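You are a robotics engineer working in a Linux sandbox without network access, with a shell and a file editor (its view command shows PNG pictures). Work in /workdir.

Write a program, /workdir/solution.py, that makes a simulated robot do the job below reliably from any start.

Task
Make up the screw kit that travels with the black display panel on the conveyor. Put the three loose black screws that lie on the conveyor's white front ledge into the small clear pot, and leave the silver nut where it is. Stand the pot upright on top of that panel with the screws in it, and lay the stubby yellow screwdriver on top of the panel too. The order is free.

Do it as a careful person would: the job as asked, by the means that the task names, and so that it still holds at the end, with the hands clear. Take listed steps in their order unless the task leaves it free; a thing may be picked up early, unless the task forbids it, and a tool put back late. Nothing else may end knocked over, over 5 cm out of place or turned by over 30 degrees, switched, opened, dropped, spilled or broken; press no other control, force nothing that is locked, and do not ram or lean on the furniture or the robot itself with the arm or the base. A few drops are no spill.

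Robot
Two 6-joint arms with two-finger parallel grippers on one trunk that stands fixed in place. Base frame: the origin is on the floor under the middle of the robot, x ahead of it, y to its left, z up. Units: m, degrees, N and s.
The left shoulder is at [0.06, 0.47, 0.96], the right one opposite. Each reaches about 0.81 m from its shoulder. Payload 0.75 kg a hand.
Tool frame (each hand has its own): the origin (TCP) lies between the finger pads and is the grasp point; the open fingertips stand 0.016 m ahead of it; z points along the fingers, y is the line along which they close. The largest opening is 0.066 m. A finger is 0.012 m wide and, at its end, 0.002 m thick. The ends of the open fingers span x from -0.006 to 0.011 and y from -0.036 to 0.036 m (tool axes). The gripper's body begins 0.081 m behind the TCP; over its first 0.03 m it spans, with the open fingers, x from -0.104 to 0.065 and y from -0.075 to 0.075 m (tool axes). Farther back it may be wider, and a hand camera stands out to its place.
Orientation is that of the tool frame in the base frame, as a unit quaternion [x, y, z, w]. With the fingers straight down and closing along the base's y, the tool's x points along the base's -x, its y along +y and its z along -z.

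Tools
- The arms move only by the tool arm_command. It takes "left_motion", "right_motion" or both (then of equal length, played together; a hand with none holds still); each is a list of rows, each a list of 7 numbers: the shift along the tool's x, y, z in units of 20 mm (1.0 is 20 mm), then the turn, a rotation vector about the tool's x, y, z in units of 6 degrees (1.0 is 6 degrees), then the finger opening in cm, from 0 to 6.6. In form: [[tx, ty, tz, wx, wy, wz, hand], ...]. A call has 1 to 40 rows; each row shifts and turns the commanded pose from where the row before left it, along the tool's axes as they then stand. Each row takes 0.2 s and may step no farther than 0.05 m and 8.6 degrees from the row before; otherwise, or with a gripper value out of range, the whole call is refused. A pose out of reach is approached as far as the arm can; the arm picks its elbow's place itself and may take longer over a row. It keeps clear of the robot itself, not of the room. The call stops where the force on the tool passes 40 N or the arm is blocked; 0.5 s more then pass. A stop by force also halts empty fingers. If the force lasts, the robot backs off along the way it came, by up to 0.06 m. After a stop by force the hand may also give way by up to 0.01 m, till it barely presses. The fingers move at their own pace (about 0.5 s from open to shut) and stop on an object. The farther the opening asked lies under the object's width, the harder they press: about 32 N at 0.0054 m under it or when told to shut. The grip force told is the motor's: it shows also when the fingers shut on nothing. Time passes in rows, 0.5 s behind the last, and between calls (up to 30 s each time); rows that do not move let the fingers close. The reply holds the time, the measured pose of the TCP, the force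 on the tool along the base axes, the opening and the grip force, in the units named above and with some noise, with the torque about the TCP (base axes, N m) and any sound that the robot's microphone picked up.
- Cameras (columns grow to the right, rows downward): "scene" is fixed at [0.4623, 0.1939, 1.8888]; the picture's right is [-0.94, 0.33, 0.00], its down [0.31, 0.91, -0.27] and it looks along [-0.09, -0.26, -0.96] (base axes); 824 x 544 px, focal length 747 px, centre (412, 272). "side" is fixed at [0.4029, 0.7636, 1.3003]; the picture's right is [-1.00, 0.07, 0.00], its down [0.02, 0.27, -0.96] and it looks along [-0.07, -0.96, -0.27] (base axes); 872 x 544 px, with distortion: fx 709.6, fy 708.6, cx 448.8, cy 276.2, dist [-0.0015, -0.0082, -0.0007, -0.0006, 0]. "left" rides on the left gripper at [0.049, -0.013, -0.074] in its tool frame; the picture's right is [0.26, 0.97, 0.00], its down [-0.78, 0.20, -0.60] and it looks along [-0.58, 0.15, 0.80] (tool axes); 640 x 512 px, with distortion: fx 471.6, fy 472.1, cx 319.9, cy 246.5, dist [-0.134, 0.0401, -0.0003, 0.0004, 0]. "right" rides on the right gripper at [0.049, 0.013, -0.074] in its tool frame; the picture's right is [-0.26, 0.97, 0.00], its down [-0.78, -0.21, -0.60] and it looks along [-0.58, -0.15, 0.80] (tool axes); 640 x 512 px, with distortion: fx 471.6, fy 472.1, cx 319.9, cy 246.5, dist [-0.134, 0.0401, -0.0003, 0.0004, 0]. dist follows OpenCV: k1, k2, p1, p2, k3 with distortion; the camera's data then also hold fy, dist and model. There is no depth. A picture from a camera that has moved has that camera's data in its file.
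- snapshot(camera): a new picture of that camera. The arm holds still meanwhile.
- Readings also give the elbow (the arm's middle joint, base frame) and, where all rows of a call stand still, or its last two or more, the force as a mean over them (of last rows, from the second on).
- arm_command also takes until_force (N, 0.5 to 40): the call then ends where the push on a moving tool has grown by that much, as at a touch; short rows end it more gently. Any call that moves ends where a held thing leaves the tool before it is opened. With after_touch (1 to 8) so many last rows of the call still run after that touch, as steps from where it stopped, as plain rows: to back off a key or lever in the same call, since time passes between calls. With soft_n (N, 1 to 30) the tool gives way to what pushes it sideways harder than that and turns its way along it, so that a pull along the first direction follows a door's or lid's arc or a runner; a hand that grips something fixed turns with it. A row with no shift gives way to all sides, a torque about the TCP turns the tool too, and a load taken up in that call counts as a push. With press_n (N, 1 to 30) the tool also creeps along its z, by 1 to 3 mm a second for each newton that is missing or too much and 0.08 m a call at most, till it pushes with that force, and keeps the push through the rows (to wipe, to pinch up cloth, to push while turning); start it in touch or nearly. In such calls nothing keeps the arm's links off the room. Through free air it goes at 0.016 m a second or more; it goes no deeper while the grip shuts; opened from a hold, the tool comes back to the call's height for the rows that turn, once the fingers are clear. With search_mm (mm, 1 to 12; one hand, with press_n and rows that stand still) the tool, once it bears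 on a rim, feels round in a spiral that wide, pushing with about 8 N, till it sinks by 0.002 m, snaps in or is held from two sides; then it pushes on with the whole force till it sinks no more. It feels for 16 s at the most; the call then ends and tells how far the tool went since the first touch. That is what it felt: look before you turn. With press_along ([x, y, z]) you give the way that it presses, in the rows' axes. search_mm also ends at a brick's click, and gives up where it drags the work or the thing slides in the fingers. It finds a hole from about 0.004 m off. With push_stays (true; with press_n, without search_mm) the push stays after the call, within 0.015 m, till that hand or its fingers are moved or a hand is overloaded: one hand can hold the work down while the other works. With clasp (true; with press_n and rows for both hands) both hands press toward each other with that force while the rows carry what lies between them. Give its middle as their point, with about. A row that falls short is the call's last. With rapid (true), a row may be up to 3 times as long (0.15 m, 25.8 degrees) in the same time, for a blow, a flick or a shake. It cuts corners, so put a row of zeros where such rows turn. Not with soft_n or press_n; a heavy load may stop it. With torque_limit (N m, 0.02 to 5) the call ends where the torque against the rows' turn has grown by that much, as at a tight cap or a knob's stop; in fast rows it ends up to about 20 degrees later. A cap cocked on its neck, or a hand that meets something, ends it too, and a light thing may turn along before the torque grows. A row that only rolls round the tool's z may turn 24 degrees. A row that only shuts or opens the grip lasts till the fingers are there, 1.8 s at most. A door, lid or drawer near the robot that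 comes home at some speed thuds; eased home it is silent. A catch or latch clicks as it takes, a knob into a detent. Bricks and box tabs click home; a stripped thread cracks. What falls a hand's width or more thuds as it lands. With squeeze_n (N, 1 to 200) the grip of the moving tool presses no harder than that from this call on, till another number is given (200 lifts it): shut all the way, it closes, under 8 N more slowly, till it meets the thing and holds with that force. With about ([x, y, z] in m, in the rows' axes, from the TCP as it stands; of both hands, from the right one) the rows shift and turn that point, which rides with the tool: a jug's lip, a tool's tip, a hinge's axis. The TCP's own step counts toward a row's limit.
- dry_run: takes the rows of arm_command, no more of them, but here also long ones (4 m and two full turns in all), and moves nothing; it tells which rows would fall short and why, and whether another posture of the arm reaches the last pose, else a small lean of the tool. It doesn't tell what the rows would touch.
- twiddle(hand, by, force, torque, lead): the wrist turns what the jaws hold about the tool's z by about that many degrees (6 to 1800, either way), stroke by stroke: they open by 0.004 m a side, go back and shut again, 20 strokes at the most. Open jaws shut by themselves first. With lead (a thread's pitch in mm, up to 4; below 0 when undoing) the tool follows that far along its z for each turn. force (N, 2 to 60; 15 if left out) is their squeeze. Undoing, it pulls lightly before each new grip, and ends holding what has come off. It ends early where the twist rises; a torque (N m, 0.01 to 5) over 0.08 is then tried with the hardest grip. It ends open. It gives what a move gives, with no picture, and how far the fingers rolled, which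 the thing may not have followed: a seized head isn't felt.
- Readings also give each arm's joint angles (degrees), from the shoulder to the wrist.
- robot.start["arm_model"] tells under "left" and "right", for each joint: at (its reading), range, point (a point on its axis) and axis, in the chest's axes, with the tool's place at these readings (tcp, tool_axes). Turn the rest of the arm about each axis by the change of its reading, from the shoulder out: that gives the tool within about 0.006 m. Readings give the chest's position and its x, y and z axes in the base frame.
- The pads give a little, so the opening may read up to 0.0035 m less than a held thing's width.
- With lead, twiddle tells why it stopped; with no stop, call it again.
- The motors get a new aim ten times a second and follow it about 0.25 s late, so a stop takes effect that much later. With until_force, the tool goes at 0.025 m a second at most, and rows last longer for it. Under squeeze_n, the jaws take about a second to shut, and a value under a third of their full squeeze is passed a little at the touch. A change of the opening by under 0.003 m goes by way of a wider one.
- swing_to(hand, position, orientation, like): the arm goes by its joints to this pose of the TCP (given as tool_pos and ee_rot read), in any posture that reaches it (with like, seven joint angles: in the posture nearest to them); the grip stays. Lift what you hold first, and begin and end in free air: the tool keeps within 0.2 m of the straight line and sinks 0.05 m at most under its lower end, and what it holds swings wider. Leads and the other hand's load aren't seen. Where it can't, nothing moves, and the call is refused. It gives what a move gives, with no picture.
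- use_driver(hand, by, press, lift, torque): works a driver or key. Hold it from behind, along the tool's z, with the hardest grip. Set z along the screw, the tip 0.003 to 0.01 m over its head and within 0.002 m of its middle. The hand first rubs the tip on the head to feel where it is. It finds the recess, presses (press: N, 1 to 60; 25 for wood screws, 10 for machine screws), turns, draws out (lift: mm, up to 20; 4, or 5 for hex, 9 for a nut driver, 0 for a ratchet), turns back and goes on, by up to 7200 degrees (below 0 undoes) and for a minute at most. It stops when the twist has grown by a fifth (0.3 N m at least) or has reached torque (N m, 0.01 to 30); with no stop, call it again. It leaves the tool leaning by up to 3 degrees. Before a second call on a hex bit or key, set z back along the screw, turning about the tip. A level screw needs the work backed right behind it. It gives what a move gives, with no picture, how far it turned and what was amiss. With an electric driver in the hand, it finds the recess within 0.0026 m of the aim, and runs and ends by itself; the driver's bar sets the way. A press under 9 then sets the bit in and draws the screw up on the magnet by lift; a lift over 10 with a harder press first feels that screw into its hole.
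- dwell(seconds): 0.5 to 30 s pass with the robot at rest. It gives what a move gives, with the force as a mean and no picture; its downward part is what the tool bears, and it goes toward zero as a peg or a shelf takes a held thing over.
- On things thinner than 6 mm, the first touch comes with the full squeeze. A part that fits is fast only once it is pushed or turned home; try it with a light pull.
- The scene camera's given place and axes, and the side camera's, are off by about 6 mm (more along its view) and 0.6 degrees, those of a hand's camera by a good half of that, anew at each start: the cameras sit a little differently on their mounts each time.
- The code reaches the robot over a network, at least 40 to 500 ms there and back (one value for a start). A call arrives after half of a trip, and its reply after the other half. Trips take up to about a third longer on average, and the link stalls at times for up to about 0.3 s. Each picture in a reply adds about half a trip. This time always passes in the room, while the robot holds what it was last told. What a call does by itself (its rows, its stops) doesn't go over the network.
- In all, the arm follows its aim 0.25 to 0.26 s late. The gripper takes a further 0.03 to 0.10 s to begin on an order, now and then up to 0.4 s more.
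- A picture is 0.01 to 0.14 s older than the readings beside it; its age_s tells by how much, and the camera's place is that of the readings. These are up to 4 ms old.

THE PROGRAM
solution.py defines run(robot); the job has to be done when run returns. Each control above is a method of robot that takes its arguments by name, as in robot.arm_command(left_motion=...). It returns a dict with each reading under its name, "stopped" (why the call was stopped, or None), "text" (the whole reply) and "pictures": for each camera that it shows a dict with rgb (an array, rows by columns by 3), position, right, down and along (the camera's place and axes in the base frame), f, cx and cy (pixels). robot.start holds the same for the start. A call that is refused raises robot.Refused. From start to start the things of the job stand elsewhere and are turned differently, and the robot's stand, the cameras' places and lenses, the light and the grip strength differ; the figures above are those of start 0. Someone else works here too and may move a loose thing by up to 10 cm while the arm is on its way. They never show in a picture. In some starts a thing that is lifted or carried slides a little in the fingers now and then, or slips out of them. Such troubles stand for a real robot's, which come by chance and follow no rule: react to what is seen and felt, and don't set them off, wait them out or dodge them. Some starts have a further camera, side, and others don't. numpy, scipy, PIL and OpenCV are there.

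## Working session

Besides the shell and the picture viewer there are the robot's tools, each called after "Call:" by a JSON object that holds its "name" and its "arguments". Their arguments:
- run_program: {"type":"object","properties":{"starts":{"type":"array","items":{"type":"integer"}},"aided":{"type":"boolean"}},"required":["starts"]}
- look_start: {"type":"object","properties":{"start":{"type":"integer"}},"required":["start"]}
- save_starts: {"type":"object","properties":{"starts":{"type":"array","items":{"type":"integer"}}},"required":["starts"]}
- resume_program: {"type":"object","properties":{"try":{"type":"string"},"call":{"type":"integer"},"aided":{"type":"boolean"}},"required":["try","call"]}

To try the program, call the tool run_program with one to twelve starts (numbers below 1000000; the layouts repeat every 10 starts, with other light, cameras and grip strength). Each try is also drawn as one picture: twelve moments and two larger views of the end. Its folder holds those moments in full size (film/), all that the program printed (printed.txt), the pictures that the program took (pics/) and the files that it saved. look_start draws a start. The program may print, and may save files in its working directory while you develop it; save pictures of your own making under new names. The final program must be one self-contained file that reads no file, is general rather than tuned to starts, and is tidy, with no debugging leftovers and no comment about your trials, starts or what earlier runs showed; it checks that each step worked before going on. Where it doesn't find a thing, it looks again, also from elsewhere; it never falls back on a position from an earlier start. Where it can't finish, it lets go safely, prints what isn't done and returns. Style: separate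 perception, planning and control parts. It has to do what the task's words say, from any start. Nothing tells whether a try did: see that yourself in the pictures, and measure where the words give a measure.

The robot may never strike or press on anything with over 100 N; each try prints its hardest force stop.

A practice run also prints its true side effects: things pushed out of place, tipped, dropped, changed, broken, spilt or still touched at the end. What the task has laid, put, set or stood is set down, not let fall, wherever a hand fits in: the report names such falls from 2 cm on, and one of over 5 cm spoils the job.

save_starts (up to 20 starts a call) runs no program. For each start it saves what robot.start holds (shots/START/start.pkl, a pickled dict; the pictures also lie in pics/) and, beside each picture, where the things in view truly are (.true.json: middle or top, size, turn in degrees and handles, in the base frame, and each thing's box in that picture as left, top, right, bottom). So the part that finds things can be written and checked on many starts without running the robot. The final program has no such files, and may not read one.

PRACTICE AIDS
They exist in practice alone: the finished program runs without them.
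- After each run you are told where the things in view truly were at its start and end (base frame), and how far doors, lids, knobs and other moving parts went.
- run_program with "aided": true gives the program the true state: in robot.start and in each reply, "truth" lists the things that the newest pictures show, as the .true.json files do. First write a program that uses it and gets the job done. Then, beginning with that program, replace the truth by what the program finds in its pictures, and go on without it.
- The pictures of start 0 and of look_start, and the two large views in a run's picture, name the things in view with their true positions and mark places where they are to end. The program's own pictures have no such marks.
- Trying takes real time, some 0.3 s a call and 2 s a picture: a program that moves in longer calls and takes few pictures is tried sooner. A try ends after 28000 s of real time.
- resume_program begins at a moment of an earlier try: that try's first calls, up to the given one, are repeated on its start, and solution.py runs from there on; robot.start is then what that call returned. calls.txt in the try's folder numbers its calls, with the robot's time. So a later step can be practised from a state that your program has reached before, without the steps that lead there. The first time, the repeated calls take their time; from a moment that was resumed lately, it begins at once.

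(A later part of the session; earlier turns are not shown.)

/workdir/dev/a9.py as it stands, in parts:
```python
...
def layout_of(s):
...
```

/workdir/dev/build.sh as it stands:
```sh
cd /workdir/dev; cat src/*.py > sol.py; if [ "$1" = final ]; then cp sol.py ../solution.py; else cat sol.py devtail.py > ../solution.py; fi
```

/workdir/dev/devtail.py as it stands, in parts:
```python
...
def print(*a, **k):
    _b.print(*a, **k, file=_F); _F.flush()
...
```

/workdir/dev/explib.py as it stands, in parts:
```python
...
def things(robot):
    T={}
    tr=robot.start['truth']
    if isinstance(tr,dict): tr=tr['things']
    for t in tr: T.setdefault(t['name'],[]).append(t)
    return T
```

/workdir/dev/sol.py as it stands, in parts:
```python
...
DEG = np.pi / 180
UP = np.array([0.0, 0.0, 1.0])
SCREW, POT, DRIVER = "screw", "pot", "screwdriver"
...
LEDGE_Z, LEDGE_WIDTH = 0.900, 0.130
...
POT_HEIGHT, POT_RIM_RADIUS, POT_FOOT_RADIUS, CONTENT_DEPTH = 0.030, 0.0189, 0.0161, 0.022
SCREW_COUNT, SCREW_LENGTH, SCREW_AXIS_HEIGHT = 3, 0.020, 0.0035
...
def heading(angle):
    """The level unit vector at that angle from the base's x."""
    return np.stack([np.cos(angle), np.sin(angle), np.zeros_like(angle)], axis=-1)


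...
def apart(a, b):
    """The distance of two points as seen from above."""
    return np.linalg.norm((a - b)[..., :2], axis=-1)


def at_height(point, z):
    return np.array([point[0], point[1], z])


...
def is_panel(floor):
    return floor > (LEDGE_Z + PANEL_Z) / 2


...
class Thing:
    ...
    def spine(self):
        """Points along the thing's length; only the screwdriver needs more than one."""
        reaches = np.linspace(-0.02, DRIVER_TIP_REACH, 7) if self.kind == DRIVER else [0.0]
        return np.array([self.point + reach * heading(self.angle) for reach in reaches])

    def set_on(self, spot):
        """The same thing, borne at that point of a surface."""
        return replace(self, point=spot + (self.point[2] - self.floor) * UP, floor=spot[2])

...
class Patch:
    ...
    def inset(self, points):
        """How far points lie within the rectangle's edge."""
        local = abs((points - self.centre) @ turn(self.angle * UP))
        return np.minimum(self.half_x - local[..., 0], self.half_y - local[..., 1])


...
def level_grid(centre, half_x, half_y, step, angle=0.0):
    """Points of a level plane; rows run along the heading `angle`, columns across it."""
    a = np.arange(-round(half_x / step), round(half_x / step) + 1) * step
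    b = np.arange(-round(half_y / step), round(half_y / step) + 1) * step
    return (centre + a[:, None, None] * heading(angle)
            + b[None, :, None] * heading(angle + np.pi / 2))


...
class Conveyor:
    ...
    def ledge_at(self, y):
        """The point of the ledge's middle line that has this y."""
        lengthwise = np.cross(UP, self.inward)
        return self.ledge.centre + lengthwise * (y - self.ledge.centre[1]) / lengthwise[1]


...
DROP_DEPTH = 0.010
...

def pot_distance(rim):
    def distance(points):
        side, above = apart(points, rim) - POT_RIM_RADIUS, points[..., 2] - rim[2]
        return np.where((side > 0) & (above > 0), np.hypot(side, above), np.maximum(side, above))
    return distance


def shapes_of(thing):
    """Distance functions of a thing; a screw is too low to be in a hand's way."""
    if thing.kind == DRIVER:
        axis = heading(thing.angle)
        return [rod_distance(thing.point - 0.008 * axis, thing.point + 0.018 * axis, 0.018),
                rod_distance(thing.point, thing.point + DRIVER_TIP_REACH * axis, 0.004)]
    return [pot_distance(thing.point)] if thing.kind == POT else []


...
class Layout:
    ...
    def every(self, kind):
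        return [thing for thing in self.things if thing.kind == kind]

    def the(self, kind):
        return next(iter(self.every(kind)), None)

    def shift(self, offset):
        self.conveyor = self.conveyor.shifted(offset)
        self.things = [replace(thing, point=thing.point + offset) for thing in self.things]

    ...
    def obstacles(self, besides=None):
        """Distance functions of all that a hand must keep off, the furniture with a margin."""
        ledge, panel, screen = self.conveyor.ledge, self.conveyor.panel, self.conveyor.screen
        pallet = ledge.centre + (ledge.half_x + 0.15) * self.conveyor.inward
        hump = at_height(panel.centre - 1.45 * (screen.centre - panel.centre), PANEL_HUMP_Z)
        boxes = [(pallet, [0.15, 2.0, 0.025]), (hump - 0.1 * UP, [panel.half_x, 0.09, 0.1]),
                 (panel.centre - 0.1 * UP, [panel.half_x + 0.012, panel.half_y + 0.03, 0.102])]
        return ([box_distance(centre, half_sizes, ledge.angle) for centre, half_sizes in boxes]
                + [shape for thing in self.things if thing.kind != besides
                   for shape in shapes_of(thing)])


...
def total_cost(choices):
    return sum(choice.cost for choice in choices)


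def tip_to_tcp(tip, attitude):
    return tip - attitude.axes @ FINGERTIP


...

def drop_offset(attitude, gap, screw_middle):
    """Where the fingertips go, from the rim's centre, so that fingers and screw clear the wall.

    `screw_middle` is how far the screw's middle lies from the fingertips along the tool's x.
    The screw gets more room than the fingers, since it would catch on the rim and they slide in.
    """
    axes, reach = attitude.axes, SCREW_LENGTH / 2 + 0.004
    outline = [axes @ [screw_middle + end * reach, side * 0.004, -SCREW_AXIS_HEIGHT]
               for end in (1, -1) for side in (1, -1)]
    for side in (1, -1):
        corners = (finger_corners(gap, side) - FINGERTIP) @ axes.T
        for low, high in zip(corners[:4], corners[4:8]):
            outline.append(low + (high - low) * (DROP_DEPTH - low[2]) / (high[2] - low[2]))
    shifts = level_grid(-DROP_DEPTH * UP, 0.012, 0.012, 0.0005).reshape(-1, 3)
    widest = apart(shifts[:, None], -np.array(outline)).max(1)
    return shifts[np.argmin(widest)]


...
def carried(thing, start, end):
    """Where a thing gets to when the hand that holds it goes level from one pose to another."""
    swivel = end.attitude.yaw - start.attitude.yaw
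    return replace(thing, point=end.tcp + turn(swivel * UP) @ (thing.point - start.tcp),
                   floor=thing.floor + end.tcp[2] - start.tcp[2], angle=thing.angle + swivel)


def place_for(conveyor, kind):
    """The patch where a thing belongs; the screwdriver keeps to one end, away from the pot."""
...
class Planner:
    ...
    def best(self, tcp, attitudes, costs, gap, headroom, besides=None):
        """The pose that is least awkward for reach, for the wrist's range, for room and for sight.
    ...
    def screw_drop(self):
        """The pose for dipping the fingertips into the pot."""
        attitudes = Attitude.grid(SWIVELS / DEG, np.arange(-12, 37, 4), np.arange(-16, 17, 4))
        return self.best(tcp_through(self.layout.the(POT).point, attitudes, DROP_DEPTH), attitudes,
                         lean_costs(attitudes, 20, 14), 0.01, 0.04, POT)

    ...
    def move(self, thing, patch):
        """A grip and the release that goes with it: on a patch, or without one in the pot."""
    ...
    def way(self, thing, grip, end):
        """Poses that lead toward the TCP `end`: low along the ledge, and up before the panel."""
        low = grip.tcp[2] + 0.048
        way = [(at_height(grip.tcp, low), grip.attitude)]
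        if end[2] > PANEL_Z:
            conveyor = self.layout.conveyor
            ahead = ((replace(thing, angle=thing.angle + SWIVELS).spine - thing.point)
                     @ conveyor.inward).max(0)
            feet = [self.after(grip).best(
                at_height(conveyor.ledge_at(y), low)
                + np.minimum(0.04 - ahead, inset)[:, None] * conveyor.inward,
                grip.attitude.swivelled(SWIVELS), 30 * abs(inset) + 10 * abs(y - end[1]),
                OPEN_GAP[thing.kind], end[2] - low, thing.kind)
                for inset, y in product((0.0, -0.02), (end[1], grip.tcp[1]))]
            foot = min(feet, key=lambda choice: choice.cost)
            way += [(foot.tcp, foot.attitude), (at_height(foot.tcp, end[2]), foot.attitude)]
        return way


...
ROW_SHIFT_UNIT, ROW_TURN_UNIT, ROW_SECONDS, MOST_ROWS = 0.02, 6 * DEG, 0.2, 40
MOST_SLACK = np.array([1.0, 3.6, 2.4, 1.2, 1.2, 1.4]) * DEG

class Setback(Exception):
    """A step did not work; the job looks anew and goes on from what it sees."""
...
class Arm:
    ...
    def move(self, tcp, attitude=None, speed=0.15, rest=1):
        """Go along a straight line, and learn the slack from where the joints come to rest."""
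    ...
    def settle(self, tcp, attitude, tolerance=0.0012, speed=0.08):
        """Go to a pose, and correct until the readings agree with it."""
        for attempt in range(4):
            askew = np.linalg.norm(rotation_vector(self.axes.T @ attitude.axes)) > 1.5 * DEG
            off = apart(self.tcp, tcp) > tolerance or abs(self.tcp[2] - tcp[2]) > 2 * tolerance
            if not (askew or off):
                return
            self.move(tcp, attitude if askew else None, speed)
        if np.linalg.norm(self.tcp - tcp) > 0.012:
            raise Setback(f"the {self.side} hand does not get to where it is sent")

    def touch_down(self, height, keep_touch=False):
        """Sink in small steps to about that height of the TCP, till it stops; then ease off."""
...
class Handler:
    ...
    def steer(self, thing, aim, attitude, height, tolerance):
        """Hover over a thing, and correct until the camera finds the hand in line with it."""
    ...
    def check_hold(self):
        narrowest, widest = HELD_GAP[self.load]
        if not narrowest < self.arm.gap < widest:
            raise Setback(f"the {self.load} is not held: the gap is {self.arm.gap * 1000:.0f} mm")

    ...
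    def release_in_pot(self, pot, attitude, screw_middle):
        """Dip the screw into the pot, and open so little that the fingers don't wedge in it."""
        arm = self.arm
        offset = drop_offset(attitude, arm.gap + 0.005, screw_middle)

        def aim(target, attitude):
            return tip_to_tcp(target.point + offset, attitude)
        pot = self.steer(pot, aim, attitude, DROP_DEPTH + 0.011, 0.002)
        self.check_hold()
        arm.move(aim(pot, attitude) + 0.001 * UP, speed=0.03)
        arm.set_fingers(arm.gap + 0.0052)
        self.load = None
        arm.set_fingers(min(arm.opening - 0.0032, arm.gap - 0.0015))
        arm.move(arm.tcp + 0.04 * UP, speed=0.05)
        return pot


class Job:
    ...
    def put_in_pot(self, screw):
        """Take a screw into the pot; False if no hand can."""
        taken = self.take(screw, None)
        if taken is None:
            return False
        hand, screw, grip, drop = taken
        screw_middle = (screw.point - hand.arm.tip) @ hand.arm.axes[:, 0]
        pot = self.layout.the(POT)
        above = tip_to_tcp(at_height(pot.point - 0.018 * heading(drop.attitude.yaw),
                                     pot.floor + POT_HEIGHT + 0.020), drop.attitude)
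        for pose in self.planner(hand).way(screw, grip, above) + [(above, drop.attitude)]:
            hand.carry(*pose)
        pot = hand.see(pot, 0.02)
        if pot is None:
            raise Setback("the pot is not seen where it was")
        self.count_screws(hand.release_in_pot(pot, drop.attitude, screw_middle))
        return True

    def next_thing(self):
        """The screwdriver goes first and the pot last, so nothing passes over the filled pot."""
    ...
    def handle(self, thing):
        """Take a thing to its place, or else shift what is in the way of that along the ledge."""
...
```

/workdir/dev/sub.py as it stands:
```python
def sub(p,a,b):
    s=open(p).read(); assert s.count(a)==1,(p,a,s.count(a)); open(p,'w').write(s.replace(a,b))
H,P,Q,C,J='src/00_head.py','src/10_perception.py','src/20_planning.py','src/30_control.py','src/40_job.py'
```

```bash
cd /workdir/dev; cp -r src src_bak5; python3 - <<'E'
from sub import *
# A: room around loose things
sub(Q,'''def pot_distance(rim):
    def distance(points):
        side, above = apart(points, rim) - POT_RIM_RADIUS, points[..., 2] - rim[2]''','''def post_distance(top, radius):
    def distance(points):
        side, above = apart(points, top) - radius, points[..., 2] - top[2]''')
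sub(Q,'''    """Distance functions of a thing; a screw is too low to be in a hand's way."""''','''    """Distance functions of a thing, with a margin; a screw is too low to be in a hand's way."""''')
sub(Q,'''thing.point + 0.018 * axis, 0.018),''','''thing.point + 0.018 * axis, 0.022),''')
sub(Q,'''DRIVER_TIP_REACH * axis, 0.004)]
    return [pot_distance(thing.point)] if thing.kind == POT else []''','''DRIVER_TIP_REACH * axis, 0.008)]
    if thing.kind == POT:
        return [post_distance(thing.point + 0.005 * UP, POT_RIM_RADIUS + 0.009)]
    return []''')
sub(Q,'''all that a hand must keep off, the furniture with a margin."""''','''all that a hand must keep off, each with a margin."""''')
# C: the dip
sub(Q,'''def drop_offset(attitude, gap, screw_middle):
    """Where the fingertips go, from the rim's centre, so that fingers and screw clear the wall.

    `screw_middle` is how far the screw's middle lies from the fingertips along the tool's x.
    The screw gets more room than the fingers, since it would catch on the rim and they slide in.
    """
    axes, reach = attitude.axes, SCREW_LENGTH / 2 + 0.004''','''def dip_offset(attitude, gap, screw_middle, depth):
    """Where the fingertips go, from the rim's centre, so that fingers and screw clear the wall.

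    `screw_middle` is how far the screw's middle lies from the fingertips along the tool's x.
    """
    axes, reach = attitude.axes, SCREW_LENGTH / 2 + 0.001''')
sub(Q,'''(DROP_DEPTH - low[2])''','''(depth - low[2])''')
sub(Q,'''level_grid(-DROP_DEPTH * UP, 0.012, 0.012, 0.0005)''','''level_grid(-depth * UP, 0.012, 0.012, 0.00025)''')
sub(Q,'''np.arange(-12, 37, 4), np.arange(-16, 17, 4))''','''np.arange(-12, 25, 4), np.arange(-16, 17, 4))''')
sub(J,'''        offset = drop_offset(attitude, arm.gap + 0.005, screw_middle)

        def aim(target, attitude):
            return tip_to_tcp(target.point + offset, attitude)
        pot = self.steer(pot, aim, attitude, DROP_DEPTH + 0.011, 0.002)
        self.check_hold()
        arm.move(aim(pot, attitude) + 0.001 * UP, speed=0.03)''','''        entry, bottom = (dip_offset(attitude, arm.gap + 0.005, screw_middle, depth)
                         for depth in (0.0, DROP_DEPTH))

        def above(target, attitude):
            return tip_to_tcp(target.point + 2 * entry - bottom, attitude)
        pot = self.steer(pot, above, attitude, 0.001, 0.002)
        self.check_hold()
        arm.move(tip_to_tcp(pot.point + bottom, attitude) + 0.001 * UP, speed=0.03)''')
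sub(J,'''        pot = self.layout.the(POT)
        above = tip''','''        pot = self.layout.the(POT)
        pot = pot.set_on(at_height(pot.point, pot.floor + screw.floor - LEDGE_Z))
        above = tip''')
# B: blocked descent
sub(C,'''            self.move(tcp, attitude if askew else None, speed)
''','''            self.move(tcp, attitude if askew else None, speed)
            if self.tcp[2] > tcp[2] + 0.004 and self.force[2] > MOST_FRICTION:
                self.knocks += 1
                raise Setback(f"the {self.side} hand has come down on something")
''')
sub(C,'''MOST_SLACK =''','''MOST_FRICTION = 13.0
MOST_SLACK =''')
sub(J,'''        conveyor = self.layout.conveyor
        middle = replace(conveyor.ledge, centre=conveyor.ledge_at(0.0), half_y=0.16)
        if thing.kind == SCREW:
            done = (self.put_in_pot(thing) or self.move_onto(self.layout.the(POT), middle)
                    or self.move_onto(thing, middle))
        else:
            done = (self.move_onto(thing, place_for(conveyor, thing.kind))
                    or self.move_onto(thing, middle))
        if not done:
            raise Setback(f"no hand can take the {thing.kind} from where it is")
''','''        conveyor, pot = self.layout.conveyor, self.layout.the(POT)
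        if (self.put_in_pot(thing) if thing.kind == SCREW
                else self.move_onto(thing, place_for(conveyor, thing.kind))):
            return
        middle = replace(conveyor.ledge, centre=conveyor.ledge_at(0.0), half_y=0.16)
        movable = [thing]
        if pot is not None and pot is not thing and not is_panel(pot.floor):
            hinders = apart(thing.spine, pot.point).min() < 0.07 or abs(pot.point[1]) > 0.06
            movable.insert(0 if hinders else 1, pot)
        if not any(self.move_onto(other, middle) for other in movable):
            raise Setback(f"no hand can take the {thing.kind} from where it is")
''')
E
sh build.sh
cat > g1.py <<'E'
# planning-only simulation of whole job under disturbances
from a9 import *
import sol
np.set_printoptions(precision=3,suppress=True,linewidth=200)
rng=np.random.default_rng(int(sys.argv[1])); N=int(sys.argv[2]); mode=sys.argv[3]
class Sim(Job):
    def __init__(s,L):
        s.layout=L; s.conveyor=L.conveyor; s.tries=Counter(); s.o=[]; s.worst=0
    def put_in_pot(s,t):
        h,p=best(s.layout,t,None)
        if np.isinf(total_cost(p)): return False
        s.layout.things.remove(t); s.o.append(f'S{h}{total_cost(p):.0f}'); s.worst=max(s.worst,total_cost(p)); return True
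    def move_onto(s,t,patch):
        h,p=best(s.layout,t,patch)
        if np.isinf(total_cost(p)): return False
        th=carried(t,*p); th.point=th.point+np.r_[rng.normal(0,0.003,2),0]
        s.layout.things.remove(t); s.layout.things.append(th); s.worst=max(s.worst,total_cost(p))
        s.o.append(f'{ {SCREW:"s",POT:"P",DRIVER:"D"}[t.kind]}{h}{total_cost(p):.0f}'+('' if is_panel(th.floor) else f'>{th.point[1]:.2f}')); return True
bad=0
for k in range(N):
    s=int(rng.integers(10)); L=layout_of(s); t0=time.time()
    L.shift(np.r_[rng.uniform(-0.015,0.015),rng.uniform(-0.025,0.025),0])
    kind={'s':SCREW,'n':SCREW,'p':POT,'d':DRIVER}[mode]
    t=L.every(kind)[rng.integers(len(L.every(kind)))]; p0=t.point.copy()
    while True:
        if mode=='n': t.point=at_height(L.the(POT).point,p0[2])+rng.uniform(0.024,0.05)*heading(rng.uniform(0,7))
        else: t.point=p0+rng.uniform(0.0,0.1)*heading(rng.uniform(0,7))
        t.angle=rng.uniform(0,6.28) if kind!=POT else 0
        if L.conveyor.ledge.inset(t.spine).min()>(0.02 if kind==POT else 0.008) and all(apart(t.spine[:,None],o.spine).min()>{SCREW:0.006,POT:0.018,DRIVER:0.018}[o.kind]+{SCREW:0.005,POT:0.018,DRIVER:0.018}[kind] for o in L.things if o is not t): break
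    desc=f'{s} {kind} x{(t.point-L.conveyor.ledge.centre)[0]*1e3:.0f}({t.point[0]:.3f}) y{t.point[1]:.3f} a{t.angle/DEG:.0f} dpot{((t.point-L.the(POT).point)[:2]*1e3).round()}'
    J=Sim(L); fails=0
    while fails<5:
        th=J.next_thing()
        if th is None: break
        try: J.handle(th)
        except Setback: J.o.append('X'); fails+=1
    ok=all(is_panel(x.floor) for x in L.things); bad+=not ok
    if not ok or len(J.o)>6: print('OK ' if ok else 'BAD',desc,' '.join(J.o[:12]),flush=True)
print(mode,'bad',bad,'of',N)
E
(timeout 550 python3 g1.py 1 40 n > o1.txt; timeout 300 python3 g1.py 1 20 p > o3.txt) & (timeout 550 python3 g1.py 2 40 s > o2.txt; timeout 300 python3 g1.py 2 25 d > o4.txt); wait; cat o1.txt o2.txt o3.txt o4.txt
```

```text
Still running in the background as job /tmp/bash_jobs.1000/2fb742f9b332 (pid 6686).
```

```bash
cat /tmp/bash_jobs.1000/2fb742f9b332/stdout /tmp/bash_jobs.1000/2fb742f9b332/stderr | cut -c1-170
```

```text
n bad 0 of 40
s bad 0 of 40
p bad 0 of 20
BAD 3 screwdriver x51(0.373) y0.261 a272 dpot[ 61. 348.] Pr1>-0.08 Pr1>-0.08 Pr1>-0.08 Pr1>-0.08 Pr1>-0.08 Pr1>-0.08 Pr1>-0.08 Pr1>-0.08 Sr1 Sr0 Sl2 Pl2
```

```bash
cd /workdir/dev; python3 - <<'E'
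from sub import *
sub(J,'''            hinders = apart(thing.spine, pot.point).min() < 0.07 or abs(pot.point[1]) > 0.06
            movable.insert(0 if hinders else 1, pot)
''','''            too_near = apart(thing.spine, pot.point).min() < 0.09
            if too_near or thing.kind == SCREW and middle.inset(pot.point) < 0.03:
                movable.insert(0, pot)
''')
E
sh build.sh; python3 a9.py | cut -c1-250
```

```text
0 l 1.4[31,42,0] 3.3[346,42,0] [17. 65.] via [0.365 0.132] 46 | r 0.4[14,12,0] 0.1[15,4,0] | r 1.6[-12,18,-4] 0.1[345,4,0] | r 2.0[347,6,8] 0.1[345,4,0] | l 1.4[267,42,0] 2.1[297,42,0] [-20. -19.] via [0.365 0.048] 282 10.3
1 l 0.1[14,12,0] 2.5[359,12,0] [-44.  65.] via [0.287 0.182] 14 | r 0.4[14,12,0] 0.1[0,4,0] | l 1.8[-12,6,-4] 0.8[330,16,-4] | l 0.1[347,6,0] 0.8[330,16,-4] | l 0.7[-43,30,0] 1.0[-13,30,0] [-23. -19.] via [0.315 0.098] 332 9.2
2 l 0.3[32,18,0] 2.8[377,18,0] [-4. 64.] via [0.315 0.231] 32 | r 2.4[14,18,8] 0.4[0,12,0] | l 0.4[-12,12,0] 0.7[330,16,0] | l 0.1[347,0,0] 0.7[330,16,0] | l 0.5[-31,24,0] 1.0[-16,24,0] [-23. -39.] via [0.315 0.128] 329 7.3
3 l 0.5[25,24,0] 3.0[355,24,0] [16. 65.] via [0.315 0.182] 25 | r 0.4[14,12,0] 0.0[15,4,0] | r 0.8[-12,12,4] 0.1[345,4,0] | l 0.1[347,6,0] 1.3[330,20,-4] | l 0.7[-46,30,0] 0.9[-16,30,0] [-23. -19.] via [0.315 0.098] 329 10.0
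4 l 0.5[325,24,0] 2.7[355,24,0] [16. 65.] via [0.315 0.182] 340 | r 0.4[14,12,0] 0.2[0,8,0] | l 4.9[-12,18,-12] 0.8[345,16,-4] | l 0.1[347,6,0] 0.8[330,16,0] | l 0.7[-42,30,0] 1.1[-12,30,0] [-23. -19.] via [0.315 0.098] 333 7.9
5 l 0.7[29,30,0] 3.0[359,30,0] [16. 65.] via [0.365 0.232] 29 | r 0.4[14,12,0] 0.5[15,12,4] | l 0.9[-12,12,-4] 0.4[345,8,-4] | l 0.1[347,6,0] 0.4[345,8,-4] | l 1.1[283,36,0] 0.9[298,36,0] [-21. -18.] via [0.365 0.149] 298 10.1
6 l 1.4[318,42,0] 3.0[348,42,0] [17. 65.] via [0.365 0.132] 333 | r 0.4[14,12,0] 0.1[0,4,0] | r 0.4[-12,12,0] 0.2[0,4,0] | r 2.0[347,6,8] 0.2[0,4,0] | l 1.5[-41,42,0] 2.1[-26,42,0] [-21. -20.] via [0.365 0.047] 319 9.6
7 l 0.1[48,12,0] 2.7[363,12,0] [-44.  64.] via [0.308 0.181] 48 | r 0.4[14,12,0] 0.0[15,4,0] | r 1.0[-12,12,4] 0.0[345,4,0] | l 0.1[347,6,0] 0.8[330,16,-4] | l 0.7[-45,30,0] 0.9[-15,30,0] [-23. -19.] via [0.315 0.098] 330 10.4
8 l 0.0[30,6,0] 2.2[375,6,0] [-43.  64.] via [0.294 0.231] 30 | r 1.2[14,12,8] 0.1[15,4,0] | l 0.4[-12,12,0] 0.4[330,12,0] | l 0.1[347,0,0] 0.4[330,12,0] | l 0.5[-34,24,0] 0.7[-4,24,0] [-23. -20.] via [0.315 0.147] 341 7.5
9 l 0.7[54,30,0] 3.4[354,30,0] [-4. 65.] via [0.315 0.132] 69 | r 0.4[14,12,0] 0.0[15,4,0] | r 0.6[-12,12,-4] 0.1[345,4,0] | r 1.2[347,6,4] 0.1[345,4,0] | l 1.4[-46,42,0] 1.0[-16,42,0] [-21. -20.] via [0.315 0.047] 314 9.7
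```

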